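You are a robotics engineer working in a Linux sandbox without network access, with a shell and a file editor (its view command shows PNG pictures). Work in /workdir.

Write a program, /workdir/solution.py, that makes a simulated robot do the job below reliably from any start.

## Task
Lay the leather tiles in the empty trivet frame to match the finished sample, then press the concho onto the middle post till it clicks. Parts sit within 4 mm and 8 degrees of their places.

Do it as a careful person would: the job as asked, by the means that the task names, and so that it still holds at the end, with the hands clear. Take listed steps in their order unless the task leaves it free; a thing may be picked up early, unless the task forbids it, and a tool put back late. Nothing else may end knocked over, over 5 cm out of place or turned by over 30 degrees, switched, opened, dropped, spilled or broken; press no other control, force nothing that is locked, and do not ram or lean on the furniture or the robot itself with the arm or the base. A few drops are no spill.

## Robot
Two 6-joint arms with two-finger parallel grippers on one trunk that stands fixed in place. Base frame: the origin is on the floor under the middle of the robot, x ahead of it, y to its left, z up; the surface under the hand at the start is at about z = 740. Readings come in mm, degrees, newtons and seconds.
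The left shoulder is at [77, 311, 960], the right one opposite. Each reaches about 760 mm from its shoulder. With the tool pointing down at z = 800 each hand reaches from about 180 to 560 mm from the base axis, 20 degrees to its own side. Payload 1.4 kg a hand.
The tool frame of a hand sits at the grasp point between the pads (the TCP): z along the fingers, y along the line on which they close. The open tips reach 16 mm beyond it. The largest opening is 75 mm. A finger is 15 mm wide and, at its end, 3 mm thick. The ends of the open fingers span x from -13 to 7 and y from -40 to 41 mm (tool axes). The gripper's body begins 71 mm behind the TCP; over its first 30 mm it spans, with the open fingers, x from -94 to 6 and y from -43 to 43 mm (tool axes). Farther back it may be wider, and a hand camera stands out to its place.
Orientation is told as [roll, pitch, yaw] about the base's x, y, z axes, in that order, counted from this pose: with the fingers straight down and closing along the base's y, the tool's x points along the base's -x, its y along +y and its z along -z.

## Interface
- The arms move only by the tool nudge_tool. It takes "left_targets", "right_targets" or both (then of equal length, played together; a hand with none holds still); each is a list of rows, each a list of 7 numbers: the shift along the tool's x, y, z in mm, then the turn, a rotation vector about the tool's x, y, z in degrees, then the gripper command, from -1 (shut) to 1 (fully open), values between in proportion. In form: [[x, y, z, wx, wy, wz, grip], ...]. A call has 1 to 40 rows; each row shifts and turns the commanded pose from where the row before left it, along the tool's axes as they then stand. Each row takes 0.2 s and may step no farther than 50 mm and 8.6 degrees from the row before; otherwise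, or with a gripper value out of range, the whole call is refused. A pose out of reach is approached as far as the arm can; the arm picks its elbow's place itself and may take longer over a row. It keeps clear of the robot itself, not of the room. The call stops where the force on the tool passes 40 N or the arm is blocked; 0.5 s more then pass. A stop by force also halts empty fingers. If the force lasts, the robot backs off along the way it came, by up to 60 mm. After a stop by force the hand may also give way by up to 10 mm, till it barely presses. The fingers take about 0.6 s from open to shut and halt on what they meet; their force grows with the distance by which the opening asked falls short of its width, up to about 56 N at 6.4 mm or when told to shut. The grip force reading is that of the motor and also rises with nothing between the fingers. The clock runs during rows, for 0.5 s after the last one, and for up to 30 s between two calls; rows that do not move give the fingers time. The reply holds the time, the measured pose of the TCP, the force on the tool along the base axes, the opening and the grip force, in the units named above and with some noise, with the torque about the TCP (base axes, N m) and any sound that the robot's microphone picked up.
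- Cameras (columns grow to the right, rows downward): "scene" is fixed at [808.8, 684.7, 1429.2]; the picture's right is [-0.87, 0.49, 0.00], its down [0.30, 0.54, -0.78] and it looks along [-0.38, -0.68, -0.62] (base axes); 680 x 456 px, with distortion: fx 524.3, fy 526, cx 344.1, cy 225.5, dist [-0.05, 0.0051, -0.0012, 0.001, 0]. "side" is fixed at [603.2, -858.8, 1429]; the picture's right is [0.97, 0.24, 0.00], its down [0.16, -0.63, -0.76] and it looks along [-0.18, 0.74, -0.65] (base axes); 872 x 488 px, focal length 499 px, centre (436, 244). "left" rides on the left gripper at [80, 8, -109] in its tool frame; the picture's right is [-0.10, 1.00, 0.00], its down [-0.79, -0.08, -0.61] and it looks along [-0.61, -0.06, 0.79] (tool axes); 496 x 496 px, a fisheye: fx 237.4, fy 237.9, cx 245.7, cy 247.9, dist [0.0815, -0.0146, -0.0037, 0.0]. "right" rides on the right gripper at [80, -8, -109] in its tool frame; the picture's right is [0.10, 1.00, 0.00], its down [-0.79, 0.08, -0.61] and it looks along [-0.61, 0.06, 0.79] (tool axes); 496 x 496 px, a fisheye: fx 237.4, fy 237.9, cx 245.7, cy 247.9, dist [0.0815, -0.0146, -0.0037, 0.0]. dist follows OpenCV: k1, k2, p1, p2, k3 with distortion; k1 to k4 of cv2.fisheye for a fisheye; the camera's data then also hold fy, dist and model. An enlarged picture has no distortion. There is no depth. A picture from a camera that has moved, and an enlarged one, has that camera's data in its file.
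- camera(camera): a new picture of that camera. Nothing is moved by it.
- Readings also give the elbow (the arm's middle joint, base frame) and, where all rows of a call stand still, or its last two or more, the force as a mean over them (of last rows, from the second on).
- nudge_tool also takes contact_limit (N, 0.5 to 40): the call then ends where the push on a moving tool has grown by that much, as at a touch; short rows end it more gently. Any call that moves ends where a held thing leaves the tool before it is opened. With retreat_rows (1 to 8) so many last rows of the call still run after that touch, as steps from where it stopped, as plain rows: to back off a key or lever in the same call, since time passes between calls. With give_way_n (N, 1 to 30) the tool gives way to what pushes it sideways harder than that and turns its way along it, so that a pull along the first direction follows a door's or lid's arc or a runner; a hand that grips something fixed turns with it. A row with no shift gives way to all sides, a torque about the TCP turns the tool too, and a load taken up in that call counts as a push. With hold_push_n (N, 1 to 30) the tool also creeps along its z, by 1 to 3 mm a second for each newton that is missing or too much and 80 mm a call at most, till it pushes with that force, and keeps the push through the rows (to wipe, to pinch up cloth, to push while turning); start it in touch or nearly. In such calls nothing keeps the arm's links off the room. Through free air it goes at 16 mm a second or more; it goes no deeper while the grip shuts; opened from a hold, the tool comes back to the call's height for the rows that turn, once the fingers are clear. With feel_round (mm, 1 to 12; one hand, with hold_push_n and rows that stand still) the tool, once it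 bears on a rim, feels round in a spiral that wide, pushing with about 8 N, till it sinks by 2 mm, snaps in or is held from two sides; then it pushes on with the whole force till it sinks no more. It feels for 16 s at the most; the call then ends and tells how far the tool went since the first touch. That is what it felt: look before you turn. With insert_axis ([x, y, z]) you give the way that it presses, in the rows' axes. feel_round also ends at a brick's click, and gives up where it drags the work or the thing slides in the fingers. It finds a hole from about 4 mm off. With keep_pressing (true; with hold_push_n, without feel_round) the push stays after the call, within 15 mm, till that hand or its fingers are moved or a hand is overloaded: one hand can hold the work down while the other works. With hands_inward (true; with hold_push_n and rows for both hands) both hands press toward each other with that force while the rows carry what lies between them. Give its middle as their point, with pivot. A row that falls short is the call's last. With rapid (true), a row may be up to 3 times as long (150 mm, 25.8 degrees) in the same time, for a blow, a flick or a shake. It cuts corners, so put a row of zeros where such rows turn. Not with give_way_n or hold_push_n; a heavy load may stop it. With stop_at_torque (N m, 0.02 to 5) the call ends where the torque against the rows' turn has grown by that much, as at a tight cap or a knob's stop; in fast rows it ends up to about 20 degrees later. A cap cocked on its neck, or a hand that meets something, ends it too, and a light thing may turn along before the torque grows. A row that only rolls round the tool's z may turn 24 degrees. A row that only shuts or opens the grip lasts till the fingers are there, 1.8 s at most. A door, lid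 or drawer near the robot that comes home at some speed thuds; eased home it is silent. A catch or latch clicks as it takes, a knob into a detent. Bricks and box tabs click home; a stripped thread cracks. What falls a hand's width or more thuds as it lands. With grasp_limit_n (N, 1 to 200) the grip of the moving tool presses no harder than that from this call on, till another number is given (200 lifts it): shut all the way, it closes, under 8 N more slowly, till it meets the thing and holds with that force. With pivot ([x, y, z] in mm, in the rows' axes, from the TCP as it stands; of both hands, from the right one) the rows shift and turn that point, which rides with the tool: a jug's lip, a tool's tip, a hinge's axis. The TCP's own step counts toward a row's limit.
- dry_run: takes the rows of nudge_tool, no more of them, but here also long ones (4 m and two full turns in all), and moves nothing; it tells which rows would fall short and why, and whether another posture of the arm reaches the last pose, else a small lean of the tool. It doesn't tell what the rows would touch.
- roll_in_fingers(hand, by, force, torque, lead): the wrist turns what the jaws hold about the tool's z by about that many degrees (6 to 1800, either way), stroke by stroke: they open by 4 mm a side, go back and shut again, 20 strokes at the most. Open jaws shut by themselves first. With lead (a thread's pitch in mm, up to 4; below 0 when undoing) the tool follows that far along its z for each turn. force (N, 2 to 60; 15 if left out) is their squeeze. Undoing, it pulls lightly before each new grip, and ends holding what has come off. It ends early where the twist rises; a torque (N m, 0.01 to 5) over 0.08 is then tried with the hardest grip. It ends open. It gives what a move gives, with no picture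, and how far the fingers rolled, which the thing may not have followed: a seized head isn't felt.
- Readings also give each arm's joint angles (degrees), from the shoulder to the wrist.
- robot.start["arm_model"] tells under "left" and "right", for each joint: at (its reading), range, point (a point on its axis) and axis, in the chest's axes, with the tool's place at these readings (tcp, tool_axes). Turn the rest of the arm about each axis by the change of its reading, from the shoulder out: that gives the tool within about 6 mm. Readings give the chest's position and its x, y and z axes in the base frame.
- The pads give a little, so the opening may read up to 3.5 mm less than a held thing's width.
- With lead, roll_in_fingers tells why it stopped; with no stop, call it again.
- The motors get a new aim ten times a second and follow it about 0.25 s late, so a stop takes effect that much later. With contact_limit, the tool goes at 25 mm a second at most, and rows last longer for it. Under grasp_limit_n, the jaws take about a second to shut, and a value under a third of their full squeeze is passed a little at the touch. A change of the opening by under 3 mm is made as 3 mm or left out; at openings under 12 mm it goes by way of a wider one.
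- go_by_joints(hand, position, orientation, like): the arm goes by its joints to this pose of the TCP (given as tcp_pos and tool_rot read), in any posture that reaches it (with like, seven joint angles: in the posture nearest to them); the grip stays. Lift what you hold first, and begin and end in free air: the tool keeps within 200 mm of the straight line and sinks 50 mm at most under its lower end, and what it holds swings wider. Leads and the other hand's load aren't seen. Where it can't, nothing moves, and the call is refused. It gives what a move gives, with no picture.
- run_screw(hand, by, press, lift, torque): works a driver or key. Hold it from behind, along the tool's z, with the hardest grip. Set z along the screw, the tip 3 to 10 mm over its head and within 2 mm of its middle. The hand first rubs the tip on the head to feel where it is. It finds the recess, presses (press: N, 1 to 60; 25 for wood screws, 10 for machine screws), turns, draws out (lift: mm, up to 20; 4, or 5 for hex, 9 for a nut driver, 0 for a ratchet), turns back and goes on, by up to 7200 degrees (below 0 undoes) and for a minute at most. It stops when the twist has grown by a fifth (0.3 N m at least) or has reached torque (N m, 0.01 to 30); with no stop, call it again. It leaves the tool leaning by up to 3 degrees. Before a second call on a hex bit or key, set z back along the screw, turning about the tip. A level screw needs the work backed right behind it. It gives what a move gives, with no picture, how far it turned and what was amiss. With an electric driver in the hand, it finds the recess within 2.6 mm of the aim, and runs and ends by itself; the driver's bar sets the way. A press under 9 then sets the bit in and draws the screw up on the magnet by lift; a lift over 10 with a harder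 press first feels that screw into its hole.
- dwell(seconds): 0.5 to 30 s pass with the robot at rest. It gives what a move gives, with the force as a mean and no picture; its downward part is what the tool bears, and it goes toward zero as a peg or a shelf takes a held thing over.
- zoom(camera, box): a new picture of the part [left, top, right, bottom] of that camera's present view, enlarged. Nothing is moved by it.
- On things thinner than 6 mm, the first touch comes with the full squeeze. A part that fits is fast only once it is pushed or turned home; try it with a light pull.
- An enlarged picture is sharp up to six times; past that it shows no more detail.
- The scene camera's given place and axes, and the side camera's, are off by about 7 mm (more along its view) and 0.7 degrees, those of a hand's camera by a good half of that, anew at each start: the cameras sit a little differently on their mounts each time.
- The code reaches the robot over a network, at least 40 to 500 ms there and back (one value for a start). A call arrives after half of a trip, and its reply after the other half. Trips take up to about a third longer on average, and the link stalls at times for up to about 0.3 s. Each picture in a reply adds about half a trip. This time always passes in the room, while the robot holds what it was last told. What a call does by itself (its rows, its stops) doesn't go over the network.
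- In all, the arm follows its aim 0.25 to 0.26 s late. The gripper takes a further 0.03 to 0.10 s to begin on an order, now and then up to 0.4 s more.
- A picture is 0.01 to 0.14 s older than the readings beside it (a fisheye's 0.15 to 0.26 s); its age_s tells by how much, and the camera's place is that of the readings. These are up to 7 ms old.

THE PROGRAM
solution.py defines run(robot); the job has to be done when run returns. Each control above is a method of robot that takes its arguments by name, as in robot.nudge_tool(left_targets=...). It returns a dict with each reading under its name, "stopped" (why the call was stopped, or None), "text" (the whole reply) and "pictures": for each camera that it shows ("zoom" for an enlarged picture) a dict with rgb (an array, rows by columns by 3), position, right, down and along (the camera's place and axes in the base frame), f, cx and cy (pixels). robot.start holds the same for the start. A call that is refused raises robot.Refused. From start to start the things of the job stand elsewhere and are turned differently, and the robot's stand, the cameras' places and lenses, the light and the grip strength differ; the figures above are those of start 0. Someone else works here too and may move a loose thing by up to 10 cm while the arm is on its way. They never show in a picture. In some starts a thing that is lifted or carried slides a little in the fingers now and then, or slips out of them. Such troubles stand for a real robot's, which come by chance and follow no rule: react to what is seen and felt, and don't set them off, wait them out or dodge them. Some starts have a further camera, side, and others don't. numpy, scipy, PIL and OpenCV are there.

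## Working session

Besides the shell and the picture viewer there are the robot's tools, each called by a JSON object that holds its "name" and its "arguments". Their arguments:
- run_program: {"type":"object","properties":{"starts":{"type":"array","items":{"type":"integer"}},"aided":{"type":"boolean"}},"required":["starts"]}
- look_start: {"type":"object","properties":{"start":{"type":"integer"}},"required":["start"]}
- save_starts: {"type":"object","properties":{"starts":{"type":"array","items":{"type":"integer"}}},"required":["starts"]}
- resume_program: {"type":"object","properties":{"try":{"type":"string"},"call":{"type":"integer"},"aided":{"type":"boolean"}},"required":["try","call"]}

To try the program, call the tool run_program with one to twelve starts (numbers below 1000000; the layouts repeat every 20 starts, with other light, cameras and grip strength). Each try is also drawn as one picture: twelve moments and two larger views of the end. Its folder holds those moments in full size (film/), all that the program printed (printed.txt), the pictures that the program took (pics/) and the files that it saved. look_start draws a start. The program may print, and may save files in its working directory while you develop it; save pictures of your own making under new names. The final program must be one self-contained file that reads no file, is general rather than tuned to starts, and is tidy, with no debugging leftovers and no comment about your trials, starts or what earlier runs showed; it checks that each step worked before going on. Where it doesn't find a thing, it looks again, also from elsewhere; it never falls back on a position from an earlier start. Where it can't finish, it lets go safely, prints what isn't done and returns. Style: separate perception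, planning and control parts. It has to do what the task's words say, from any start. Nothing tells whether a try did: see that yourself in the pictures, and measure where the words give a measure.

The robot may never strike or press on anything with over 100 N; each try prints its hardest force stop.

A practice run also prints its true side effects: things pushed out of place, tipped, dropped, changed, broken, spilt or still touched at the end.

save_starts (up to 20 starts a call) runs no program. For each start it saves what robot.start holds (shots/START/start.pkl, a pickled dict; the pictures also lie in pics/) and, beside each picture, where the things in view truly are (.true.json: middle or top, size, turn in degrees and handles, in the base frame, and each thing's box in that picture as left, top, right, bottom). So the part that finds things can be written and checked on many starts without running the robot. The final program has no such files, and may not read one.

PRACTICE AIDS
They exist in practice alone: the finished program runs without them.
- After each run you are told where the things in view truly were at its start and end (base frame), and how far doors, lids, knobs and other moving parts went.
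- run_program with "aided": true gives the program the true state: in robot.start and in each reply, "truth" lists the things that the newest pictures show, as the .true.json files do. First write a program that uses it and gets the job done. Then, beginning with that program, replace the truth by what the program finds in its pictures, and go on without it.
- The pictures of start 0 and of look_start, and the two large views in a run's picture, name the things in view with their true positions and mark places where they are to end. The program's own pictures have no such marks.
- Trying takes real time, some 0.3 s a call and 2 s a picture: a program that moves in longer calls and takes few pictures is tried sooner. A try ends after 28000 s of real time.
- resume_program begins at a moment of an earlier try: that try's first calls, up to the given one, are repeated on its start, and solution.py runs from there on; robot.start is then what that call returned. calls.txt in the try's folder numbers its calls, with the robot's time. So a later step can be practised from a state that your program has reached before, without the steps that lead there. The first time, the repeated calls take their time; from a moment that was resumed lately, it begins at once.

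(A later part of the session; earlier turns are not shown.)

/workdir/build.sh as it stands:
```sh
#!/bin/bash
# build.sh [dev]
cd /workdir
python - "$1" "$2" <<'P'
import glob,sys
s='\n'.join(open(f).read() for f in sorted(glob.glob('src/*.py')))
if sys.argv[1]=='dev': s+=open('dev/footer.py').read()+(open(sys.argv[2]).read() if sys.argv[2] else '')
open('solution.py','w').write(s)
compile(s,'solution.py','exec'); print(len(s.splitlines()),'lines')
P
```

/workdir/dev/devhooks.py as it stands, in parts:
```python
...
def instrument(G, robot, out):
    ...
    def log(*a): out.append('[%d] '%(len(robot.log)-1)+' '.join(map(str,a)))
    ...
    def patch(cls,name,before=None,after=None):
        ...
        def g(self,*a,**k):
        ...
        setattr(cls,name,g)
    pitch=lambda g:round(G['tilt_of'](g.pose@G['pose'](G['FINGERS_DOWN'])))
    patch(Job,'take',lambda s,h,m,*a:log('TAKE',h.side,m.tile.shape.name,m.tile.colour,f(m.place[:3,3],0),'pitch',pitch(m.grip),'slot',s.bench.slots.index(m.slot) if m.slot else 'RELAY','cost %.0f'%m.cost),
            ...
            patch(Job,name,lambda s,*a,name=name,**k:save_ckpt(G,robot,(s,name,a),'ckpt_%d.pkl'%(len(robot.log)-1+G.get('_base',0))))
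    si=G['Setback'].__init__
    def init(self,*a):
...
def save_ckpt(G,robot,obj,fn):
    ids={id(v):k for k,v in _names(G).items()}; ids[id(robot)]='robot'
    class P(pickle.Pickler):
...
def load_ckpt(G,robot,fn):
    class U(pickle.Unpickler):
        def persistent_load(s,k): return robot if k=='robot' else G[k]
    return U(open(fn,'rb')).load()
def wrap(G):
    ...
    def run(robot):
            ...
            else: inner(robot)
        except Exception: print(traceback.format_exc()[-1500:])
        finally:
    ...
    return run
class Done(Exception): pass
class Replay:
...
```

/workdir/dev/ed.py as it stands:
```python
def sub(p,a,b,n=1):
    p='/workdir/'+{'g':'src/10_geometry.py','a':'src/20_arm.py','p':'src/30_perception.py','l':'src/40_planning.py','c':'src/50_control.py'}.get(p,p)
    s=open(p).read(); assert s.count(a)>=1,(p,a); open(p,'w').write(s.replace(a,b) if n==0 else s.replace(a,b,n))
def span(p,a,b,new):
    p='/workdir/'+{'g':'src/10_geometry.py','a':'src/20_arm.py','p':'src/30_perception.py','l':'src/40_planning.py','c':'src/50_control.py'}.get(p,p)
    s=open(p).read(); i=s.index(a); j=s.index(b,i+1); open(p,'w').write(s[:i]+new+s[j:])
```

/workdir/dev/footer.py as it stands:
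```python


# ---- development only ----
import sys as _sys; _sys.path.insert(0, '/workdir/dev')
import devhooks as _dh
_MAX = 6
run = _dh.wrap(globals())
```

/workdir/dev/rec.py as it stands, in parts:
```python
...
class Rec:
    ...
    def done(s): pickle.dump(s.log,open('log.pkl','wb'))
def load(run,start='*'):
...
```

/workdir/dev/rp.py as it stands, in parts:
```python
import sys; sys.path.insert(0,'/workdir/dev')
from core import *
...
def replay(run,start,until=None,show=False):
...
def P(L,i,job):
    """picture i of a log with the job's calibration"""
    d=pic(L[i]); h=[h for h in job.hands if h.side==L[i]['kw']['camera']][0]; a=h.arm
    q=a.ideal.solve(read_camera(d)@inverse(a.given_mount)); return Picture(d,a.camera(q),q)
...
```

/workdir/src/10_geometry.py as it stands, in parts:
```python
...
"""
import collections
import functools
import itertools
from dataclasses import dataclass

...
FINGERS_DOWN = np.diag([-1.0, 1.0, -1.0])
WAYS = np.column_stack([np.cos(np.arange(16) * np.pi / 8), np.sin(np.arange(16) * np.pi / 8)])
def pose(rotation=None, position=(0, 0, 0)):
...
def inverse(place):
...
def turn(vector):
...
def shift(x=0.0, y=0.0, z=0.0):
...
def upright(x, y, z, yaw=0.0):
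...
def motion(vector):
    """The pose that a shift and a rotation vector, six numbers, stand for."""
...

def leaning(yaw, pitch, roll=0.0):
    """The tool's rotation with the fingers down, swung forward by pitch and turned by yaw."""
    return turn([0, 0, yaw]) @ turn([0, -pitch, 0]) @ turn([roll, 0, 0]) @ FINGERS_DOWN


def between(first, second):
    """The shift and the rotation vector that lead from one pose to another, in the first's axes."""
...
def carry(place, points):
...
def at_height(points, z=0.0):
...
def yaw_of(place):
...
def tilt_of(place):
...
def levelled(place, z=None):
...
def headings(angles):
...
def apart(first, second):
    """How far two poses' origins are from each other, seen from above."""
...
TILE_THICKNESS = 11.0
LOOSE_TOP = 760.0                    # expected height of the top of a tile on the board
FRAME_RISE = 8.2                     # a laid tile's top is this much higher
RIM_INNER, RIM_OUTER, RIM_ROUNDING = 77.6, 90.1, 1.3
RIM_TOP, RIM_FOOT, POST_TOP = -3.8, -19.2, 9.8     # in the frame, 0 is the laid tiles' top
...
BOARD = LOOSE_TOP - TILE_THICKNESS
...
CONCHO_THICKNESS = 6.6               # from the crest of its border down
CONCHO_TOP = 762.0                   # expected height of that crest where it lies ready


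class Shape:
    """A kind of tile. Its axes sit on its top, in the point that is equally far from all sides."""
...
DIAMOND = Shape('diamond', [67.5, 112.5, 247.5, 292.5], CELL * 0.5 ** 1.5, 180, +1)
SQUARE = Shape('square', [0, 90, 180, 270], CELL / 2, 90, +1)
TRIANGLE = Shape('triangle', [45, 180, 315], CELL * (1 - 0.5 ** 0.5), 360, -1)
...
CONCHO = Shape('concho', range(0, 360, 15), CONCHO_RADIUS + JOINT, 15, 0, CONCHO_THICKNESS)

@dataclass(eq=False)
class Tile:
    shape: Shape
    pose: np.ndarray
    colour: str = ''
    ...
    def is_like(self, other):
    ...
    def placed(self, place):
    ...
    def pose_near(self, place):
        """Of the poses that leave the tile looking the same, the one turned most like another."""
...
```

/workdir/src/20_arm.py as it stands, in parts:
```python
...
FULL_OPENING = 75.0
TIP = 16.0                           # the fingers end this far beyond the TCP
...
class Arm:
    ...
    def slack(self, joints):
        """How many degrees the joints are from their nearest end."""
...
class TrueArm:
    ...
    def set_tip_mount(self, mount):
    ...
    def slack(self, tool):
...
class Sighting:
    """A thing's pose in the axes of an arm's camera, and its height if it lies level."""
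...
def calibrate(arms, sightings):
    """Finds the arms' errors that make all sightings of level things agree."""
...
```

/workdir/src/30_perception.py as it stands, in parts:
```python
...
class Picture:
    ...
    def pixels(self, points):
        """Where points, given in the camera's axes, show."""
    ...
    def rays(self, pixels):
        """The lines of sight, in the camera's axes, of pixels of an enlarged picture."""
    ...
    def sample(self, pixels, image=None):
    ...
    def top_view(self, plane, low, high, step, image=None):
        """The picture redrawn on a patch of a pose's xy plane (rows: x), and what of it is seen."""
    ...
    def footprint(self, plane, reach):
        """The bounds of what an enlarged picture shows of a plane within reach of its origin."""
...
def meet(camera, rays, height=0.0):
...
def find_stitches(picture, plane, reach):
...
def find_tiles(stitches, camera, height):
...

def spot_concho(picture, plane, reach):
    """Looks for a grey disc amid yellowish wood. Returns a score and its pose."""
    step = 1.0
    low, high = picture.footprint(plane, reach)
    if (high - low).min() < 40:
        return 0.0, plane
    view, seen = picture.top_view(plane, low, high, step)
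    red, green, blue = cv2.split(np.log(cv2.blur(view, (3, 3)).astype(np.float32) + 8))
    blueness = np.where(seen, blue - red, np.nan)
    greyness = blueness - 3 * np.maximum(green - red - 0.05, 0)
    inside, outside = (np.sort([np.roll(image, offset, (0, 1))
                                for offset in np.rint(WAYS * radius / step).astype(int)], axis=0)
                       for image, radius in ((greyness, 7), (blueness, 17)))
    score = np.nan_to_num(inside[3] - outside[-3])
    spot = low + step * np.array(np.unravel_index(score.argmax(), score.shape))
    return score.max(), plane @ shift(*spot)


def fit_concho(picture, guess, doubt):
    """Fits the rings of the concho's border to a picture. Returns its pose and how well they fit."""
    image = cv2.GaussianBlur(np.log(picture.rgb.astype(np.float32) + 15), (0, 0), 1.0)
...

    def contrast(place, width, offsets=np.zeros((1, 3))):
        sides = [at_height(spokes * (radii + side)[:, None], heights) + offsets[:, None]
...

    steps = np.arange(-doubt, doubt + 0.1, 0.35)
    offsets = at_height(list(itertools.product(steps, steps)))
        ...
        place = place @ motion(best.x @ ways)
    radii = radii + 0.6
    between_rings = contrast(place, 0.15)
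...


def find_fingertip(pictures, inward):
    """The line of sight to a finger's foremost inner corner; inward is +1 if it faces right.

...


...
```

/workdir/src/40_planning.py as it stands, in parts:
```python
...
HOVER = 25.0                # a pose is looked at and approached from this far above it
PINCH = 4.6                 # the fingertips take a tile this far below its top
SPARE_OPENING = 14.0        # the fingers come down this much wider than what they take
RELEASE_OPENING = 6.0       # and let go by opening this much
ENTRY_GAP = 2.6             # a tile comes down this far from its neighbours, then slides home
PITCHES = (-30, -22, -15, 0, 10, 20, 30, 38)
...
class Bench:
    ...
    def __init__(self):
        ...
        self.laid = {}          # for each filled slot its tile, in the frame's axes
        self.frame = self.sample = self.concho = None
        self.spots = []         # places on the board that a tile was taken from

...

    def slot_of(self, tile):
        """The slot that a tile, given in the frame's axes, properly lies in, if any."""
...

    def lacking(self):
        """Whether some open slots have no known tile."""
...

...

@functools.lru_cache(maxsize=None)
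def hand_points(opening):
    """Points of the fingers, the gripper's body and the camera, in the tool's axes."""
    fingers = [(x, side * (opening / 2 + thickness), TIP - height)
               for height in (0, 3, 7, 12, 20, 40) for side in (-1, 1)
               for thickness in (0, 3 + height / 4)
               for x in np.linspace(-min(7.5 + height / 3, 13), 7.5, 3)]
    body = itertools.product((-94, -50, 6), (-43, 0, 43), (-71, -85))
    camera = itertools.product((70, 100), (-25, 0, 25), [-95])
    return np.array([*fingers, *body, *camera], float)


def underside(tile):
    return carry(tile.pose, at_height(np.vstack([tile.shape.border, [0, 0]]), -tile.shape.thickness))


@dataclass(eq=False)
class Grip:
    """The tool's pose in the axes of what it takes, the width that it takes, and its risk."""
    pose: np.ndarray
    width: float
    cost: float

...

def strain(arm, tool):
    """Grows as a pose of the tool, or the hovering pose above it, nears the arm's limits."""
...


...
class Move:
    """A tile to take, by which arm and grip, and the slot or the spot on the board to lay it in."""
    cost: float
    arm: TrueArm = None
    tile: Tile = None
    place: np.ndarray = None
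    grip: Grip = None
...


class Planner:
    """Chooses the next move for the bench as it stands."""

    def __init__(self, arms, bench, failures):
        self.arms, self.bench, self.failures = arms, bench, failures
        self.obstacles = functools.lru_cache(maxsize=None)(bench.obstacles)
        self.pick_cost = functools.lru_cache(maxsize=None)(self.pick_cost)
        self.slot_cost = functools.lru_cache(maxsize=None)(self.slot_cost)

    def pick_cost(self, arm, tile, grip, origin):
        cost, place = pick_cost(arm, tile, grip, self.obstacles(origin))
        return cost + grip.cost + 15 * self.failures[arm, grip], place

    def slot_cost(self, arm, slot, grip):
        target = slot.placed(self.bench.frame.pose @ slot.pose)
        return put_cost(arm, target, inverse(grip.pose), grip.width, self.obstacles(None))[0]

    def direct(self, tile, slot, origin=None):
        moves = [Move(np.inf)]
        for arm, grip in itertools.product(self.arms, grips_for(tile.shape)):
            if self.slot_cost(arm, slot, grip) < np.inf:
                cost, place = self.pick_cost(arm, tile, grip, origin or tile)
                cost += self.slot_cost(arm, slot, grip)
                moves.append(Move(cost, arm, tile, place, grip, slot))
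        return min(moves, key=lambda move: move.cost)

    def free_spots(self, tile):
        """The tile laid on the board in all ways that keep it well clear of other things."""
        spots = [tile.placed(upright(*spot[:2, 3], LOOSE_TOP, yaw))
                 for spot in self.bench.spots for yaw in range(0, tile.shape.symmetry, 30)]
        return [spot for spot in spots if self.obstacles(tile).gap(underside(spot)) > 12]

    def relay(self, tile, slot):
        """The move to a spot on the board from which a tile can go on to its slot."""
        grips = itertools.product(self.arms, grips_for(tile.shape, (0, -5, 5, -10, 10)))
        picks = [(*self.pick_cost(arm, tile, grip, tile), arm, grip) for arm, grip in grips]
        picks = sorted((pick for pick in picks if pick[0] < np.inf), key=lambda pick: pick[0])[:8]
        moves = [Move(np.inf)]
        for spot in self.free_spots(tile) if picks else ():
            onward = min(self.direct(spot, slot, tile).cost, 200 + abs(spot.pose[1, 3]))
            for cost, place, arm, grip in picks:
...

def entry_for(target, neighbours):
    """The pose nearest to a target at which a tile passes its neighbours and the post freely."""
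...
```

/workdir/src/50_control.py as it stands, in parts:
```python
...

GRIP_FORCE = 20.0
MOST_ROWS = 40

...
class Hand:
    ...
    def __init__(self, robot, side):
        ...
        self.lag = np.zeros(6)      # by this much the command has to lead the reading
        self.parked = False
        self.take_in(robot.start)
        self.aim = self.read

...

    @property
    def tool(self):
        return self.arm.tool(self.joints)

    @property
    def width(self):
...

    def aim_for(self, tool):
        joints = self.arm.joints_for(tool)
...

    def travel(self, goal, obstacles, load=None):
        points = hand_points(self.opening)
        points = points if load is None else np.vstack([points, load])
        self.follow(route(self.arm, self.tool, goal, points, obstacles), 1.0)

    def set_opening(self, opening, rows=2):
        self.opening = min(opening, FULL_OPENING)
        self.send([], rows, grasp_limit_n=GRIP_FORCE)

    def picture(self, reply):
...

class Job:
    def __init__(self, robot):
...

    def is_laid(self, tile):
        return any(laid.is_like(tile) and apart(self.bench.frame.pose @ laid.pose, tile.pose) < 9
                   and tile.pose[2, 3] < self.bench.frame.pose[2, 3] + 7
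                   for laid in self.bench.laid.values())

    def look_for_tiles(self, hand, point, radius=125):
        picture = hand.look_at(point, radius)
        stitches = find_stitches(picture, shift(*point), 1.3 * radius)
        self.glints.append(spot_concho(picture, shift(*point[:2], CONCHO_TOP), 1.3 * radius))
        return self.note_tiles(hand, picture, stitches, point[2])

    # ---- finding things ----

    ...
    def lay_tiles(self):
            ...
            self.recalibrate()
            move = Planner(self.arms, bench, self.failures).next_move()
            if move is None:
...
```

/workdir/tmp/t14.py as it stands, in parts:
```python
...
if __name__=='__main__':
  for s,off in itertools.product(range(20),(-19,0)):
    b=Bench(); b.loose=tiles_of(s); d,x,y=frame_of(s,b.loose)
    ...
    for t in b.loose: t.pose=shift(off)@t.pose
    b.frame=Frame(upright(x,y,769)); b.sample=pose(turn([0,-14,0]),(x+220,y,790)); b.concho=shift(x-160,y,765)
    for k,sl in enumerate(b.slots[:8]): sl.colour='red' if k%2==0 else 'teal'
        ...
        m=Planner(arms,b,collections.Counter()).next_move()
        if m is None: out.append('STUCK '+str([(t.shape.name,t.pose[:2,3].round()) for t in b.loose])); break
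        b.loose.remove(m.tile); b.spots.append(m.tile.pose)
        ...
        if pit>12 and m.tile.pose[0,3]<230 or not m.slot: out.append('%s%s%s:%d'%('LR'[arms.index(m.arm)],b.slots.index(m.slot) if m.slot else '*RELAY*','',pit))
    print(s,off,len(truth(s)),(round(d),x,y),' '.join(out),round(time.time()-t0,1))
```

```bash
cd /workdir && python - <<'E'
import sys; sys.path.insert(0,'/workdir/dev')
from ed import *
# ---- geometry
sub('g',"CONCHO_TOP = 762.0                   # expected height of that crest where it lies ready\n","""CONCHO_TOP = 762.0                   # expected height of that crest where it lies ready
CONCHO_SEAT = 7.2                    # its height in the frame once it is home
CONCHO_CATCH = 8.3                   # and on the post before it clicks
""")
sub('g','''@dataclass(eq=False)
class Tile:
''','''@dataclass(eq=False)
class Part:
    """A tile or the concho, or a place for one."""
''')
import re
for f in ('10_geometry','20_arm','30_perception','40_planning','50_control'):
    p=f'/workdir/src/{f}.py'; s=open(p).read(); open(p,'w').write(re.sub(r'\bTile\b','Part',s))
# ---- perception
span('p','def spot_concho(','def fit_concho(','''def spot_concho(picture, plane, reach):
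    """Looks for a grey disc amid wood or leather. Returns a score and its pose."""
    step = 1.0
    low, high = picture.footprint(plane, reach)
    if (high - low).min() < 40:
        return 0.0, plane
    view, seen = picture.top_view(plane, low, high, step)
    red, green, blue = cv2.split(np.log(cv2.blur(view, (3, 3)).astype(np.float32) + 8))
    colourfulness = np.where(seen, np.hypot(blue - red + 0.1, 1.5 * (green - red + 0.04)), np.nan)
    inside, outside = (np.sort([np.roll(colourfulness, offset, (0, 1))
                                for offset in np.rint(WAYS * radius / step).astype(int)], axis=0)
                       for radius in (7, 17))
    score = np.nan_to_num(outside[2] - inside[-4] + 0 * outside[-1])
    spot = low + step * np.array(np.unravel_index(score.argmax(), score.shape))
    return score.max(), plane @ shift(*spot)


''')
span('p',"    def contrast(place, width, offsets","    steps = np.arange(-doubt",'''    def contrast(place, width, offsets=np.zeros((1, 3)), widening=0.0):
        rings = [at_height(spokes * (radii + widening + side)[:, None], heights) + offsets[:, None]
                 for side in (-width, width)]
        inner, outer = (picture.sample(picture.pixels(carry(inverse(picture.pose) @ place, ring)), image)
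                        for ring in rings)
        return np.sqrt(np.linalg.norm(outer - inner, axis=-1))

''')
span('p',"    radii = radii + 0.6","def find_fingertip(",'''    quality = np.mean(contrast(place, 0.15) > 1.15 * contrast(place, 0.15, widening=0.6))
    return Part(CONCHO, place, quality=quality)


''')
sub('p','Returns its pose and how well they fit."""','Returns the concho."""')
E
cat > tmp/c4.py <<'E'
import sys; sys.path.insert(0,'/workdir/dev')
from rp import *
for s in (0,3,8,15):
    L=load(13,s); job=replay(13,s,84); out=[]
    for i in range(1,93):
        if L[i]['name']!='zoom': continue
        p=P(L,i,job)
        if p.focal[0]>1200: continue
        c,_=meet(p.pose,p.rays(np.array([[248.,248]])),762)
        for z in (762,805):
            sc,T=spot_concho(p,shift(*c[0,:2],z),160)
            if sc>0.12 and (z==762 or T[0,3]>560): out.append('%d:%.2f%s'%(i,sc,T[:3,3].round().astype(int).tolist()))
    print(s,*out)
E
python tmp/c4.py
```

```text
0 41:0.28[648, -108, 805] 47:0.30[250, -109, 762] 58:0.19[614, -371, 805] 60:0.18[606, -257, 805] 66:0.41[251, -113, 762] 70:0.33[637, -117, 805] 72:0.27[724, -116, 762] 72:0.49[640, -116, 805] 80:0.33[249, -109, 762] 86:0.14[681, -104, 762] 86:0.54[639, -113, 805] 88:0.36[250, -110, 762] 89:0.38[249, -111, 762]
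3 41:0.16[609, -36, 762] 41:0.25[587, -10, 805] 43:0.19[630, -35, 762] 43:0.28[587, -11, 805] 47:0.38[196, -4, 762] 58:0.21[571, -287, 805] 60:0.15[563, -286, 805] 70:0.17[567, -145, 805] 72:0.17[563, -154, 805] 74:0.14[608, 9, 762] 74:0.82[588, -8, 805] 76:0.14[619, 9, 762] 76:0.61[586, -5, 805] 80:0.38[193, -3, 762] 86:0.15[611, 9, 762] 86:0.74[583, -7, 805] 88:0.35[194, -4, 762] 89:0.35[192, -8, 762]
8 36:0.37[261, 47, 762] 44:0.18[693, 28, 762] 44:0.35[653, 42, 805] 46:0.36[652, 39, 805] 50:0.37[261, 39, 762] 63:0.20[617, -249, 805] 73:0.16[618, -221, 805] 75:0.17[617, -227, 805] 77:0.25[731, 50, 762] 77:0.27[653, 41, 805] 79:0.30[656, 41, 805] 83:0.41[261, 42, 762] 90:0.18[691, 25, 762] 90:0.33[653, 42, 805] 92:0.33[264, 39, 762]
15 33:0.17[243, 49, 762] 41:0.58[642, 41, 805] 43:0.46[634, 44, 805] 47:0.22[243, 50, 762] 60:0.18[604, -241, 805] 70:0.17[605, -218, 805] 72:0.21[602, -221, 805] 74:0.21[745, 101, 762] 74:0.25[641, 41, 805] 76:0.21[635, 44, 805] 80:0.39[245, 43, 762] 87:0.16[708, 57, 762] 87:0.48[637, 48, 805] 89:0.21[245, 51, 762] 90:0.22[242, 48, 762]
```

```bash
cd /workdir && python - <<'E'
import sys; sys.path.insert(0,'/workdir/dev')
from ed import *
sub('p',"np.nan_to_num(outside[2] - inside[-4] + 0 * outside[-1])","np.where(np.isnan(outside[-1]), 0, np.nan_to_num(outside[2] - inside[-4]))")
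sub('l',"PINCH = 4.6                 # the fingertips take a tile this far below its top","PINCH = 4.1                 # the fingertips take a part this far below its top")
sub('l',"ENTRY_GAP = 2.6 ","ENTRY_GAP = 2.6 ")
span('l',"    def slot_of(","    def lacking(",'''    def is_laid(self, tile):
        """Whether a tile, given in the base frame, is one of those known to lie in the frame."""
        return any(laid.is_like(tile) and apart(self.frame.pose @ laid.pose, tile.pose) < 9
                   and tile.pose[2, 3] < self.frame.pose[2, 3] + 7 for laid in self.laid.values())

    def slot_of(self, tile):
        """The slot that a tile, given in the frame's axes, lies flat in, if any."""
        if abs(tile.pose[2, 3]) > 2.0 or tilt_of(tile.pose) > 3.5:
            return None
        return next((slot for slot in self.slots if is_near(tile, slot, 5.0, 8.0)), None)

''')
sub('l','''@dataclass(eq=False)
class Frame:''','''def is_near(part, place, distance, angle):
    miss = between(place.pose, part.pose_near(place.pose))
    return part.is_like(place) and np.hypot(*miss[:2]) < distance and abs(miss[5]) < angle


@dataclass(eq=False)
class Frame:''')
sub('l','''        self.frame = self.sample = self.concho = None
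''','''        self.frame = self.sample = None
        self.concho = None      # where it lies, in the base frame
        self.seat = Part(CONCHO, shift(z=CONCHO_SEAT))
''')
span('l',"@functools.lru_cache(maxsize=None)\ndef grips_for","def strain(",'''@functools.lru_cache(maxsize=None)
def grips_for(shape, cramped=False):
    """Pinches across a part's middle; the tool leans about the closing line to reach farther.

    For a part in a cramped place there are also shallow pinches and ones beside the middle.
    """
    closings = {DIAMOND: (67.5, 112.5), TRIANGLE: (0, 180)}.get(shape, (90,))
    asides = {DIAMOND: (0, -7, 7), SQUARE: (0, -12, 12)}.get(shape, (0,)) if cramped else (0,)
    pinches = (PINCH, 3.0, 2.0) if cramped else (PINCH,)
    grips = []
    for closing, pitch, aside, pinch in itertools.product(closings, PITCHES, asides, pinches):
        line, across = headings([closing, closing + 90])
        extent = shape.border @ line
        middle = line * (extent.max() + extent.min()) / 2 + aside * across
        depth = pinch - 3 * abs(np.sin(np.radians(pitch)))
        tips = pose(leaning(closing - 90, pitch), (*middle, -depth))
        grips.append(Grip(tips @ shift(z=-TIP), round(np.ptp(extent), 1),
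                          (pitch / 8) ** 2 + abs(aside) + 12 * (PINCH - pinch)))
    return grips


''')
sub('g','''def leaning(yaw, pitch, roll=0.0):''','''def leaning(yaw, pitch):''')
sub('g',''' @ turn([roll, 0, 0]) @ FINGERS_DOWN''',''' @ FINGERS_DOWN''')
span('l',"class Planner:","def entry_for(",'''class Planner:
    """Chooses the next move for the bench as it stands, shunning grips that have failed."""

    def __init__(self, arms, bench, failures):
        self.arms, self.bench, self.failures = arms, bench, failures
        self.obstacles = functools.lru_cache(maxsize=None)(bench.obstacles)
        self.picks = functools.lru_cache(maxsize=None)(self.picks)
        self.slot_cost = functools.lru_cache(maxsize=None)(self.slot_cost)

    def picks(self, part, origin):
        """The ways to take a part that is, or was before, the origin, the best first."""
        grips = grips_for(part.shape, self.bench.is_on_frame(part.pose, 30))
        moves = []
        for arm, grip in itertools.product(self.arms, grips):
            cost, place = pick_cost(arm, part, grip, self.obstacles(origin))
            cost += grip.cost + 6 * self.failures[arm, grip]
            moves.append(Move(cost, arm, part, place, grip))
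        return sorted((move for move in moves if move.cost < np.inf), key=lambda move: move.cost)

    def slot_cost(self, arm, slot, grip, without):
        target = slot.placed(self.bench.frame.pose @ slot.pose)
        return put_cost(arm, target, inverse(grip.pose), grip.width, self.obstacles(without))[0]

    def direct(self, part, slot, origin=None):
        origin = origin or part
        without = origin if self.bench.is_on_frame(origin.pose, 30) else None
        return cheapest(
            replace(move, slot=slot, cost=move.cost + self.slot_cost(move.arm, slot, move.grip, without))
            for move in self.picks(part, origin)[:24])

    def free_spots(self, part, origin=None):
        """The part laid on the board in all ways that keep it well clear of other things."""
        spots = [part.placed(upright(*spot[:2, 3], BOARD + part.shape.thickness, yaw))
                 for spot in self.bench.spots for yaw in range(0, part.shape.symmetry, 30)]
        return [spot for spot in spots if self.obstacles(origin).gap(underside(spot)) > 12]

    def relay(self, part, slot):
        """The move to a spot on the board from which a part can go on to its slot."""
        moves = []
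        for spot in self.free_spots(part, part) if self.picks(part, part) else ():
            onward = min(self.direct(spot, slot, part).cost, 200 + abs(spot.pose[1, 3]))
            for move in self.picks(part, part)[:8]:
                cost = put_cost(move.arm, spot, inverse(move.grip.pose), move.grip.width,
                                self.obstacles(part))[0]
                moves.append(replace(move, spot=spot, cost=move.cost + cost + onward))
        return cheapest(moves)

    def spot_for(self, arm, held, width):
        """The best spot on the board to get rid of a held part, or None."""
        spots = self.free_spots(held)
        costs = [put_cost(arm, spot, held.pose, width, self.obstacles(None))[0]
                 + apart(spot.pose, self.bench.frame.pose) / 30 for spot in spots]
        return spots[np.argmin(costs)] if min(costs, default=np.inf) < np.inf else None

    def tile_move(self):
        """Strays on the frame go first, then the star, round it, and then the tiles about it."""
        tiles, slots = self.bench.loose, self.bench.open_slots()
        strays = [self.bench.is_on_frame(tile.pose, 20) for tile in tiles]
        moves = [[self.direct(tile, slot) if tile.is_like(slot) else None for slot in slots]
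                 for tile in tiles]
        costs = np.full((len(tiles), len(slots)), 1e4)
        for row, column in np.ndindex(costs.shape):
            if moves[row][column]:
                way = apart(tiles[row].pose, self.bench.frame.pose @ slots[column].pose)
                costs[row, column] = min(moves[row][column].cost, 500) + strays[row] * way / 4
        pairs = [(not strays[row], slots[column].shape is not DIAMOND,
                  moves[row][column].cost == np.inf, column, row)
                 for row, column in zip(*linear_sum_assignment(costs)) if moves[row][column]]
        star_open = any(slot.shape is DIAMOND for slot in slots)
        for _, outer, indirect, column, row in sorted(pairs):
            if outer and star_open and not strays[row]:
                break
            aside = indirect or outer and star_open
            move = self.relay(tiles[row], slots[column]) if aside else moves[row][column]
            if move.cost < np.inf:
                return move
        return Move(np.inf)

    def concho_move(self):
        move = self.direct(self.bench.concho, self.bench.seat)
        return move if move.cost < np.inf else self.relay(self.bench.concho, self.bench.seat)


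''')
sub('l','''    """A tile to take, by which arm and grip, and the slot or the spot on the board to lay it in."""
    cost: float
    arm: TrueArm = None
    tile: Part = None
''','''    """A part to take, by which arm and grip, and the slot or the spot on the board to put it in."""
    cost: float
    arm: TrueArm = None
    part: Part = None
''')
sub('l','''class Planner:''','''def cheapest(moves):
    return min(moves, key=lambda move: move.cost, default=Move(np.inf))


class Planner:''')
sub('g',"from dataclasses import dataclass","from dataclasses import dataclass, replace")
s=open('/workdir/src/50_control.py').read()
head=s[:s.index("class Job:")]
head=head.replace('''GRIP_FORCE = 20.0
''','''TILE_GRIP, CONCHO_GRIP = 20.0, 200.0     # limits of the squeeze, in newtons
HARDEST_PRESS = 27.0
''').replace('''    def set_opening(self, opening, rows=2):
        self.opening = min(opening, FULL_OPENING)
        self.send([], rows, grasp_limit_n=GRIP_FORCE)
''','''    def set_opening(self, opening, rows=2, squeeze=TILE_GRIP):
        self.opening = min(opening, FULL_OPENING)
        self.send([], rows, grasp_limit_n=squeeze)

    def push(self, distance):
        """Shifts the command straight down; on touching, the soft arm turns that into force."""
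        self.send(line(self.aim, shift(z=-distance) @ self.aim, 1.5), still=1)
''').replace('''        points = hand_points(self.opening)
        points = points if load is None else np.vstack([points, load])
''','''        if self.arm.slack(goal) < 0:
            raise Setback('a pose is out of reach')
        points = hand_points(self.opening)
        if self.held is not None:
            points = np.vstack([hand_points(round(self.width)), underside(self.held)])
''').replace("def travel(self, goal, obstacles, load=None):","def travel(self, goal, obstacles):").replace('''        self.parked = False
        self.take_in(robot.start)''','''        self.parked = False
        self.held = None            # the part in the fingers, in the tool's axes
        self.take_in(robot.start)''').replace('''    def aim_for(self, tool):''','''    @property
    def upward_force(self):
        return self.reply[self.side + '_contact_force'][2]

    def aim_for(self, tool):''')
open('/workdir/src/50_control.py','w').write(head+'''class Pair:
    """Moves both hands about, one at a time."""

    def __init__(self, robot, bench):
        self.hands = [Hand(robot, side) for side in ('left', 'right')]
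        self.arms = [hand.arm for hand in self.hands]
        self.bench = bench

    def park(self, hand):
        if not hand.parked:
            hand.travel(pose(leaning(0, 0), (230, 500 * hand.outward, 1000)), self.bench.obstacles())
            hand.parked = True

    def bring(self, hand, goal):
        """Takes one hand to a pose, with the other one out of its way."""
        for other in self.hands:
            if other is not hand:
                self.park(other)
        hand.travel(goal, self.bench.obstacles())

    def view(self, point, hands=None, **options):
        """Brings a hand to where it sees a point. Returns that hand, or None."""
        for hand in hands or sorted(self.hands, key=lambda hand: hand.parked * 60
                                    - hand.outward * point[1]):
            tool = viewpoint(hand.arm, point, self.bench.obstacles(), **options)
            if tool is not None:
                self.bring(hand, tool)
                if hand.opening < FULL_OPENING:
                    hand.set_opening(FULL_OPENING)
                return hand
        return None


class Scout:
    """Looks for things with the hands' cameras, and keeps the bench up to date."""

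    def __init__(self, pair, bench):
        self.pair, self.bench = pair, bench
        self.sightings = []
        self.glints = []        # scores and places of what may be the concho
        self.surveys = 0

    def remember(self, hand, picture, thing, height):
        seen = inverse(picture.pose) @ thing.pose
        self.sightings.append(Sighting(hand.arm, picture.joints, seen, thing, height))

    def recalibrate(self):
        calibrate(self.pair.arms, self.sightings)
        for sighting in self.sightings:
            sighting.thing.pose = sighting.place()

    def find_fingertips(self, hand):
        """Measures where the camera sits on the hand, from the fingertips before several grounds."""
        pictures = []
        for x, y in ((300, 330), (380, 260), (460, 330), (380, 400), (330, 200), (450, 200)):
            self.pair.view((x, y * hand.outward, LOOSE_TOP), [hand])
            pictures.append(hand.look_at_fingertips())
            rays = [find_fingertip(row, inward) for row, inward in zip(zip(*pictures), (1, -1))]
            if len(pictures) > 1 and all(ray is not None for ray in rays):
                hand.arm.set_tip_mount(mount_from_fingertips(hand.arm.given_mount, np.array(rays)))
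                return
        raise Setback(f'the {hand.side} fingertips are not seen')

    # ---- loose tiles ----

    def note_tiles(self, hand, picture, tiles):
        """Enters the tiles of a picture in the list of loose ones. Returns their entries."""
        bench, noted = self.bench, []
        for tile in tiles:
            if bench.is_on_sample(tile.pose) or bench.is_laid(tile):
                continue
            for known in [known for known in bench.loose if known not in noted
                          and known.is_like(tile) and apart(known.pose, tile.pose) < 30]:
                place = tile.pose_near(known.pose)
                if abs(between(known.pose, place)[5]) < 10 and tile not in bench.loose:
                    known.pose, tile = place, known
                else:
                    bench.loose.remove(known)
            if tile not in bench.loose:
                bench.loose.append(tile)
            level = tilt_of(tile.pose) < 5 and not bench.is_on_frame(tile.pose, 30)
            self.remember(hand, picture, tile, LOOSE_TOP if level and tile.quality > 0.75 else None)
            noted.append(tile)
        return noted

    def look_over(self, point, hands=None):
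        """Notes what lies on a patch of the table."""
        hand = self.pair.view(point, hands)
        if hand is not None:
            picture = hand.look_at(point, 125)
            stitches = find_stitches(picture, shift(*point), 160)
            self.note_tiles(hand, picture, find_tiles(stitches, picture.pose, LOOSE_TOP))
            self.glints.append(spot_concho(picture, shift(*point[:2], CONCHO_TOP), 160))

    def survey(self):
        """Looks over the whole table afresh, patch by patch, each time from other places."""
        dx, dy = ((0, 0), (-60, 70), (50, -60))[self.surveys % 3]
        self.surveys += 1
        self.bench.loose = []
        for hand in self.pair.hands:
            for row, y in enumerate((510, 340, 170, 0)):
                for x in (270, 410, 550, 690)[::-1 if row % 2 else 1]:
                    self.look_over(np.array([x + dx, (y + dy) * hand.outward, LOOSE_TOP]), [hand])
                self.recalibrate()

    def search_about(self, place, done):
        """Looks round a place where something was lost, until it has turned up."""
        for dx, dy in ((0, 0), (-80, 80), (80, 80), (80, -80), (-80, -80)):
            if not done():
                self.look_over(np.array([max(place[0, 3] + dx, 230), place[1, 3] + dy, LOOSE_TOP]))

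    def see_again(self, hand, part, place):
        """Looks at a part that the hand is about to take. Returns its pose."""
        bench = self.bench
        if part.shape is CONCHO:
            bench.concho = None
            part.pose = self.see_concho(hand, place, 6).pose
            bench.concho = part
            return part.pose
        on_frame = bench.is_on_frame(place)
        picture = hand.look_at(place[:3, 3], 100 if on_frame else 75)
        stitches = find_stitches(picture, place, 130 if on_frame else 100)
        tiles = find_tiles(stitches, picture.pose, place[2, 3])
        if not any(tile.is_like(part) and apart(tile.pose, place) < 15 for tile in tiles):
            tiles += [fit for fit in [fit_tile(part.shape, place, picture.pose, stitches)[0]]
                      if fit.quality > 0.45]
        if part not in self.note_tiles(hand, picture, tiles) or apart(part.pose, place) > 15:
            if part in bench.loose and apart(part.pose, place) < 15:
                bench.loose.remove(part)
            raise Setback(f'the {part.shape.name} has moved')
        if on_frame:
            self.see_frame(hand, picture, stitches, [])
        return part.pose_near(place)

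    # ---- the frame and the sample ----

    def measure_frame(self, guess, doubts):
        """Looks at all of the frame from above. Returns the hand, the picture and its stitches."""
        bench = self.bench
        for swing in (0, 35, -35):
            hand = self.pair.view(guess[:3, 3], distance=260, swing=swing)
            if hand is None:
                continue
            picture = hand.look_at(guess[:3, 3], 135)
            stitches = find_stitches(picture, guess, RIM_OUTER + 45)
            place = guess
            for doubt in doubts:
                fit = fit_frame(picture, place, stitches, list(bench.laid.values()), bench.loose, doubt)
                place = fit.pose
            if np.sort(fit.sides)[1] > 20 and fit.sides.min() > 8:
                if bench.frame is None or apart(bench.frame.pose, place) > 8:
                    bench.frame = Frame(place)
                self.take_frame(hand, picture, fit)
                return hand, picture, stitches
        return None

    def find_frame(self):
        """Spots the frame in a wide picture, and then measures it."""
        for x, y in ((330, 0), (300, 120), (300, -120), (450, 100), (450, -100)):
            hand = self.pair.view((x, y, LOOSE_TOP), distance=320)
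            score, guess = spot_frame(hand.look_about()) if hand else (0, None)
            if score > 0.12:
                if self.bench.frame is not None:
                    change = yaw_of(inverse(guess) @ self.bench.frame.pose)
                    guess = guess @ upright(0, 0, 0, 90 * round(change / 90))
                view = self.measure_frame(guess, (7, 3))
                if view is not None:
                    return view
        raise Setback('the frame is not found')

    def take_frame(self, hand, picture, fit):
        self.bench.frame.pose = fit.pose
        for tile, place in zip(self.bench.laid.values(), fit.places):
            tile.pose = place
        self.remember(hand, picture, self.bench.frame, LOOSE_TOP + FRAME_RISE)

    def see_frame(self, hand, picture, stitches, others):
        """Measures the frame and the laid tiles anew, in a picture that shows a part of them."""
        bench = self.bench
        others = others + [tile for tile in bench.loose if apart(tile.pose, bench.frame.pose) < 170]
        fit = fit_frame(picture, bench.frame.pose, stitches, list(bench.laid.values()), others)
        if min(fit.sides[::2].max(), fit.sides[1::2].max()) + fit.stitches / 5 < 20:
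            raise Setback('the frame is not where it was')
        self.take_frame(hand, picture, fit)

    def inspect_frame(self):
        """Finds out which slots are properly filled, and which tiles lie astray on the frame."""
        bench = self.bench
        hand, picture, stitches = self.measure_frame(bench.frame.pose, (5, 3)) or self.find_frame()
        frame = bench.frame.pose
        tiles = [tile for tile in find_tiles(stitches, picture.pose, frame[2, 3])
                 if bench.is_on_frame(tile.pose, 30)]
        for slot in bench.slots:
            due = frame @ bench.laid.get(slot, slot).pose
            fit = fit_tile(slot.shape, due, picture.pose, stitches)[0]
            if fit.quality > 0.5 and not any(is_near(tile, fit, 12, 20) for tile in tiles):
                tiles.append(fit)
        laid, strays = {}, []
        for tile in tiles:
            local = tile.placed(inverse(frame) @ tile.pose)
            slot = bench.slot_of(local)
            if slot is None:
                strays.append(tile)
            else:
                laid[slot] = local.placed(levelled(local.pose, 0))
        for slot, tile in bench.laid.items():
            over = [stray for stray in strays if apart(stray.pose, frame @ tile.pose) < 70]
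            if over and not any(is_near(stray, tile.placed(frame @ tile.pose), 15, 25) for stray in over):
                laid.setdefault(slot, tile)
        bench.laid = laid
        bench.loose = [tile for tile in bench.loose if not bench.is_on_frame(tile.pose, 10)]
        self.note_tiles(hand, picture, strays)

    def find_sample(self):
        """Reads the star's colours from the sample, which stands raised and slanted."""
        bench = self.bench
        raised_tiles = sorted((tile for tile in bench.loose if tilt_of(tile.pose) > 7),
                              key=lambda tile: -tile.pose[2, 3])
        for tile in raised_tiles[:6]:
            group = [other for other in raised_tiles if apart(other.pose, tile.pose) < 160]
            point = np.mean([other.pose[:3, 3] for other in group], axis=0)
            hand = self.pair.view(point, distance=260)
            if hand is None:
                continue
            picture = hand.look_at(point, 120)
            stitches = find_stitches(picture, pose(tile.pose[:3, :3], point), 150)
            seen = find_tiles(stitches, picture.pose, point[2])
            sample = read_sample(stitches, picture.pose, seen + group)
            if sample is not None:
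                bench.sample, colours = sample
                for slot, colour in zip(bench.slots, colours):
                    slot.colour = colour
                bench.loose = [tile for tile in bench.loose if not bench.is_on_sample(tile.pose)]
                return
        raise Setback('the sample is not found')

    # ---- the concho ----

    def see_concho(self, hand, guess, doubt):
        """Measures the concho near where it is thought to be."""
        concho = fit_concho(hand.look_at(guess[:3, 3], 30), guess, doubt)
        if concho.quality < 0.62:
            raise Setback('the concho is not where it was')
        return concho

    def find_concho(self):
        """Takes a close look at each glint, the clearest first. Returns whether it is found."""
        bench = self.bench
        glints = [glint for glint in self.glints if glint[0] > 0.1 and apart(glint[1], bench.sample) > 130]
        self.glints = []
        for _, place in sorted(glints, key=lambda glint: -glint[0])[:5]:
            hand = self.pair.view(place[:3, 3], distance=220) if bench.concho is None else None
            if hand is None:
                continue
            if bench.is_on_frame(place):
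                place = shift(z=bench.frame.pose[2, 3] + CONCHO_SEAT - place[2, 3]) @ place
            place = spot_concho(hand.look_at(place[:3, 3], 60), place, 60)[1]
            concho = fit_concho(hand.look_at(place[:3, 3], 30), place, 5)
            if concho.quality > 0.7 and not bench.is_on_sample(concho.pose):
                bench.concho = concho
        return bench.concho is not None

    # ---- what a hand holds ----

    def see_held(self, hand, picture):
        """Measures how a part sits in the fingers. Returns it in the base frame."""
        held = hand.held
        guess = hand.tool @ held.pose
        if held.shape is CONCHO:
            fits = [self.see_concho(hand, guess, 4)]
        else:
            stitches = find_stitches(picture, guess, 55)
            fits = [fit_tile(held.shape, guess, picture.pose, stitches)[0]]
            if fits[0].quality < 0.6:
                fits += find_tiles(stitches, picture.pose, guess[2, 3])
        fits = [fit for fit in fits if fit.shape is held.shape and fit.quality > 0.4
                and np.linalg.norm((fit.pose - guess)[:3, 3]) < 12]
        if not fits or hand.width < 15:
            raise Setback(f'the {held.shape.name} is not seen in the fingers')
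        held.pose = inverse(hand.tool) @ max(fits, key=lambda fit: fit.quality).pose_near(guess)
        return held.placed(hand.tool @ held.pose)

    def see_over_frame(self, hand):
        """Measures the frame and the held part from one pose. Returns the part's pose in the frame."""
        frame = self.bench.frame
        picture = hand.look_at(carry(hand.tool, [25, 0, TIP]), 100)
        part = self.see_held(hand, picture)
        self.see_frame(hand, picture, find_stitches(picture, frame.pose, RIM_OUTER + 10), [part])
        return inverse(frame.pose) @ part.pose

    def see_released(self, hand, part):
        """Measures a part that was let go near a pose in the frame. Returns it in the frame."""
        frame = self.bench.frame
        guess = frame.pose @ part.pose
        picture = hand.look_at(guess[:3, 3], 100)
        stitches = find_stitches(picture, frame.pose, RIM_OUTER + 10)
        if part.shape is CONCHO:
            part = self.see_concho(hand, guess, 5)
        else:
            part = fit_tile(part.shape, guess, picture.pose, stitches)[0]
        if part.quality < 0.5:
            raise Setback(f'the {part.shape.name} is not where it was put')
        self.see_frame(hand, picture, stitches, [part])
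        for tile in self.bench.laid.values():
            fit = fit_tile(tile.shape, frame.pose @ tile.pose, picture.pose, stitches)[0]
            if fit.quality > 0.75 and not self.bench.slot_of(fit.placed(inverse(frame.pose) @ fit.pose)):
                raise Setback(f'a {tile.shape.name} seems out of place')
        return part.placed(inverse(frame.pose) @ part.pose)


class Job:
    """Carries the job out, move by move, and puts right what goes wrong."""

    def __init__(self, robot):
        self.troubles = (Setback, robot.Refused)
        self.bench = Bench()
        self.pair = Pair(robot, self.bench)
        self.scout = Scout(self.pair, self.bench)
        self.failures = collections.Counter()
        self.concho_home = False

    def planner(self):
        return Planner(self.pair.arms, self.bench, self.failures)

    # ---- taking and putting ----

    def take(self, hand, move):
        """Lowers the open fingers round a part, steering by sight, and pinches it."""
        bench, part, grip = self.bench, move.part, move.grip
        hand.opening = grip.width + SPARE_OPENING
        self.pair.bring(hand, shift(z=HOVER) @ move.place @ grip.pose)
        place = self.scout.see_again(hand, part, move.place)
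        if bench.obstacles(part).gap(carry(place @ grip.pose, hand_points(hand.opening))) < 0:
            raise Setback('the fingers have no room')
        for height, tolerance in ((10, 2.0), (0, 1.2)):
            for _ in range(3):
                hand.move(shift(z=height) @ place @ grip.pose)
                place = self.scout.see_again(hand, part, place)
                miss = between(place, shift(z=-height) @ hand.tool @ inverse(grip.pose))
                if np.abs(miss[:2]).max() < 1.4 * tolerance and abs(miss[2]) < tolerance:
                    break
            if np.hypot(*miss[:2]) > 4 or abs(miss[2]) > tolerance + 0.8 or np.abs(miss[3:]).max() > 3:
                raise Setback(f'the fingers do not get to the {part.shape.name}')
        if part.shape is CONCHO:
            bench.concho = None
        else:
            bench.loose.remove(part)
            if tilt_of(place) < 3 and not bench.is_on_frame(place, 45):
                bench.spots.append(place)
        hold = inverse(hand.tool) @ place
        hold[1, 3] = inverse(grip.pose)[1, 3]
        hand.held = part.placed(hold)
        hand.set_opening(0, rows=6)
        if not grip.width - 5 < hand.width < grip.width + 2:
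            self.let_go(hand)
            raise Setback(f'the grip on the {part.shape.name} is wrong')
        if part.shape is CONCHO:
            hand.set_opening(0, rows=4, squeeze=CONCHO_GRIP)

    def let_go(self, hand):
        hand.held = None
        hand.set_opening(round(hand.width) + 1 + RELEASE_OPENING)
        hand.move(raised(hand.arm, hand.tool, HOVER), step=6)

    def aim_at(self, hand, target):
        """Of a target's alike poses, the one that the held part gets to best."""
        cost, place = put_cost(hand.arm, target, hand.held.pose, round(hand.width), self.bench.obstacles())
        if cost == np.inf:
            raise Setback(f'the place for the {target.shape.name} is out of reach')
        return place

    def steer(self, hand, goal, tolerance, tries=5, trust=0.6):
        """Brings the held part to a pose in the frame. Returns what it still misses it by."""
        for _ in range(tries):
            hand.move(self.bench.frame.pose @ goal @ inverse(hand.held.pose), trust=trust)
            miss = between(goal, self.scout.see_over_frame(hand))
            if np.hypot(*miss[:2]) < tolerance and abs(miss[2]) < 1.2 and max(abs(miss[3:])) < 1.2:
                break
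        return miss

    def set_down(self, hand, spot):
        """Lays the held part on the board."""
        place = self.aim_at(hand, spot)
        self.pair.bring(hand, shift(z=HOVER) @ place @ inverse(hand.held.pose))
        with contextlib.suppress(Setback):
            self.scout.see_held(hand, hand.look_at(carry(hand.tool, [0, 0, TIP]), 75))
        hand.move(shift(z=6) @ place @ inverse(hand.held.pose))
        hand.move(place @ inverse(hand.held.pose), step=2, trust=0)
        self.let_go(hand)
        self.scout.look_over(np.array([*place[:2, 3], LOOSE_TOP]), [hand])

    def put_aside(self, hand):
        """Frees a hand of whatever it may still hold."""
        if hand.held is None:
            return
        hand.send([], still=3)
        spot = self.planner().spot_for(hand.arm, hand.held, round(hand.width))
        if hand.width > 10 and spot is not None:
            self.set_down(hand, spot)
        else:
            self.let_go(hand)

    # ---- the tiles ----

    def lay(self, hand, slot):
        """Lowers the held tile beside its place, slides it home over the rim and lets it sink."""
        bench, frame, held = self.bench, self.bench.frame, hand.held
        place = self.aim_at(hand, slot.placed(frame.pose @ slot.pose))
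        target = slot.placed(inverse(frame.pose) @ place)
        entry = entry_for(target, bench.laid.values())
        self.pair.bring(hand, frame.pose @ shift(z=HOVER) @ entry @ inverse(held.pose))
        self.scout.see_over_frame(hand)
        entry = entry_for(target, bench.laid.values())
        rise = release_height(frame.pose @ target.pose @ inverse(held.pose), round(hand.width),
                              bench.obstacles(margin=1.5))
        sliding = shift(z=np.clip(rise + 1.5, TILE_THICKNESS + 0.65 * RIM_TOP, TILE_THICKNESS - 1.6))
        for tolerance in (1.3, 0.7, 0.4):
            self.steer(hand, shift(z=TILE_THICKNESS + 3) @ entry, tolerance)
            if self.steer(hand, sliding @ entry, 2.5, tries=2, trust=0.4)[2] < 1.2:
                break
        else:
            raise Setback('the tile does not get between its neighbours')
        for _ in range(3):
            self.steer(hand, sliding @ target.pose, 0.8)
            miss = self.steer(hand, shift(z=rise) @ target.pose, 1.2, tries=1, trust=0)
            if np.hypot(*miss[:2]) < 1.6 and miss[2] < max(1.5, 6 - rise):
                break
        else:
            raise Setback('the tile does not sink into the frame')
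        self.let_go(hand)
        tile = self.scout.see_released(hand, target)
        if bench.slot_of(tile) is not slot:
            raise Setback('the tile does not lie in its place')
        bench.laid[slot] = tile.placed(levelled(tile.pose, 0))

    def carry_out(self, move, put):
        """Makes a move. After a setback it frees the hand, and returns where that happened."""
        hand = self.pair.hands[self.pair.arms.index(move.arm)]
        try:
            self.take(hand, move)
            if move.slot is None:
                self.set_down(hand, move.spot)
            else:
                put(hand, move.slot)
        except self.troubles as trouble:
            print(f'{trouble}; trying again')
            self.failures[move.arm, move.grip] += 1
            scene = hand.tool
            self.put_aside(hand)
            return scene
        return None

    def lay_next_tile(self):
        """Lays one more tile, or looks for what that needs. Returns whether all are laid."""
        bench, scout = self.bench, self.scout
        scout.recalibrate()
        move = self.planner().tile_move()
        if move.cost == np.inf:
            scout.survey()
            scout.inspect_frame()
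            return not bench.open_slots()
        scene = self.carry_out(move, self.lay)
        if not bench.open_slots() or scene is not None and bench.is_on_frame(scene, 70):
            scout.inspect_frame()
        if scene is not None:
            scout.search_about(scene, lambda: not bench.lacking())
        return not bench.open_slots()

    # ---- the concho ----

    def thread_on(self, hand):
        """Lowers the held concho over the post until the post is well inside it."""
        frame, seat = self.bench.frame, self.bench.seat
        if apart(hand.tool @ hand.held.pose, frame.pose) > 3:
            place = self.aim_at(hand, seat.placed(frame.pose @ seat.pose))
            self.pair.bring(hand, shift(z=HOVER) @ place @ inverse(hand.held.pose))
        place = self.scout.see_over_frame(hand)
        goal = upright(0, 0, 0, yaw_of(place))
        for _ in range(4):
            if place[2, 3] < CONCHO_CATCH + 2:
                return
            self.steer(hand, shift(z=POST_TOP + CONCHO_THICKNESS + 1.5) @ goal, 0.5)
            self.steer(hand, shift(z=POST_TOP + CONCHO_THICKNESS - 2) @ goal, 0.6, tries=3)
            miss = self.steer(hand, shift(z=CONCHO_CATCH) @ goal, 1.0, tries=1, trust=0)
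            place = shift(z=CONCHO_CATCH) @ goal @ motion(miss)
        if place[2, 3] > CONCHO_CATCH + 2:
            raise Setback('the concho does not go onto the post')

    def press(self, hand, seat):
        """Presses the held concho onto the post, harder and harder, until it clicks."""
        self.thread_on(hand)
        hand.held = None        # from here on it stays on the post, whatever happens
        depth, clicked = 0.0, False
        while not clicked and depth < 40 and hand.upward_force < HARDEST_PRESS:
            hand.push(2.5)
            depth += 2.5
            clicked = any(sound in hand.reply.get('heard', '') for sound in ('snap', 'click'))
        hand.push(min(3 - depth, 0))
        self.let_go(hand)
        concho = self.scout.see_released(hand, seat)
        self.bench.concho = concho.placed(self.bench.frame.pose @ concho.pose)
        highest = CONCHO_CATCH + 0.5 if clicked else CONCHO_SEAT + 0.3
        if np.hypot(*concho.pose[:2, 3]) > 2 or concho.pose[2, 3] > highest:
            raise Setback('the concho has not clicked home')
        self.concho_home = True

    def try_concho(self):
        """Has one go at the concho. Returns whether it is home."""
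        bench, scout = self.bench, self.scout
        if bench.concho is None and not scout.find_concho():
            scout.survey()
            return False
        move = self.planner().concho_move()
        if move.cost == np.inf:
            bench.concho = None
            raise Setback('the concho cannot be taken')
        scout.glints = []
        scene = self.carry_out(move, self.press)
        if scene is not None:
            scout.search_about(scene, scout.find_concho)
        return self.concho_home

    # ---- the whole job ----

    def get_bearings(self):
        """Finds the hands' fingertips and all the things of the job."""
        scout = self.scout
        for hand in self.pair.hands:
            if hand.arm.tip_mount is hand.arm.given_mount:
                scout.find_fingertips(hand)
        scout.survey()
        scout.find_frame()
        scout.find_sample()
        scout.recalibrate()
        scout.find_concho()
        return True

    def persist(self, step, times):
        """Repeats a step until it tells that it is done."""
        for _ in range(times):
            try:
                for hand in self.pair.hands:
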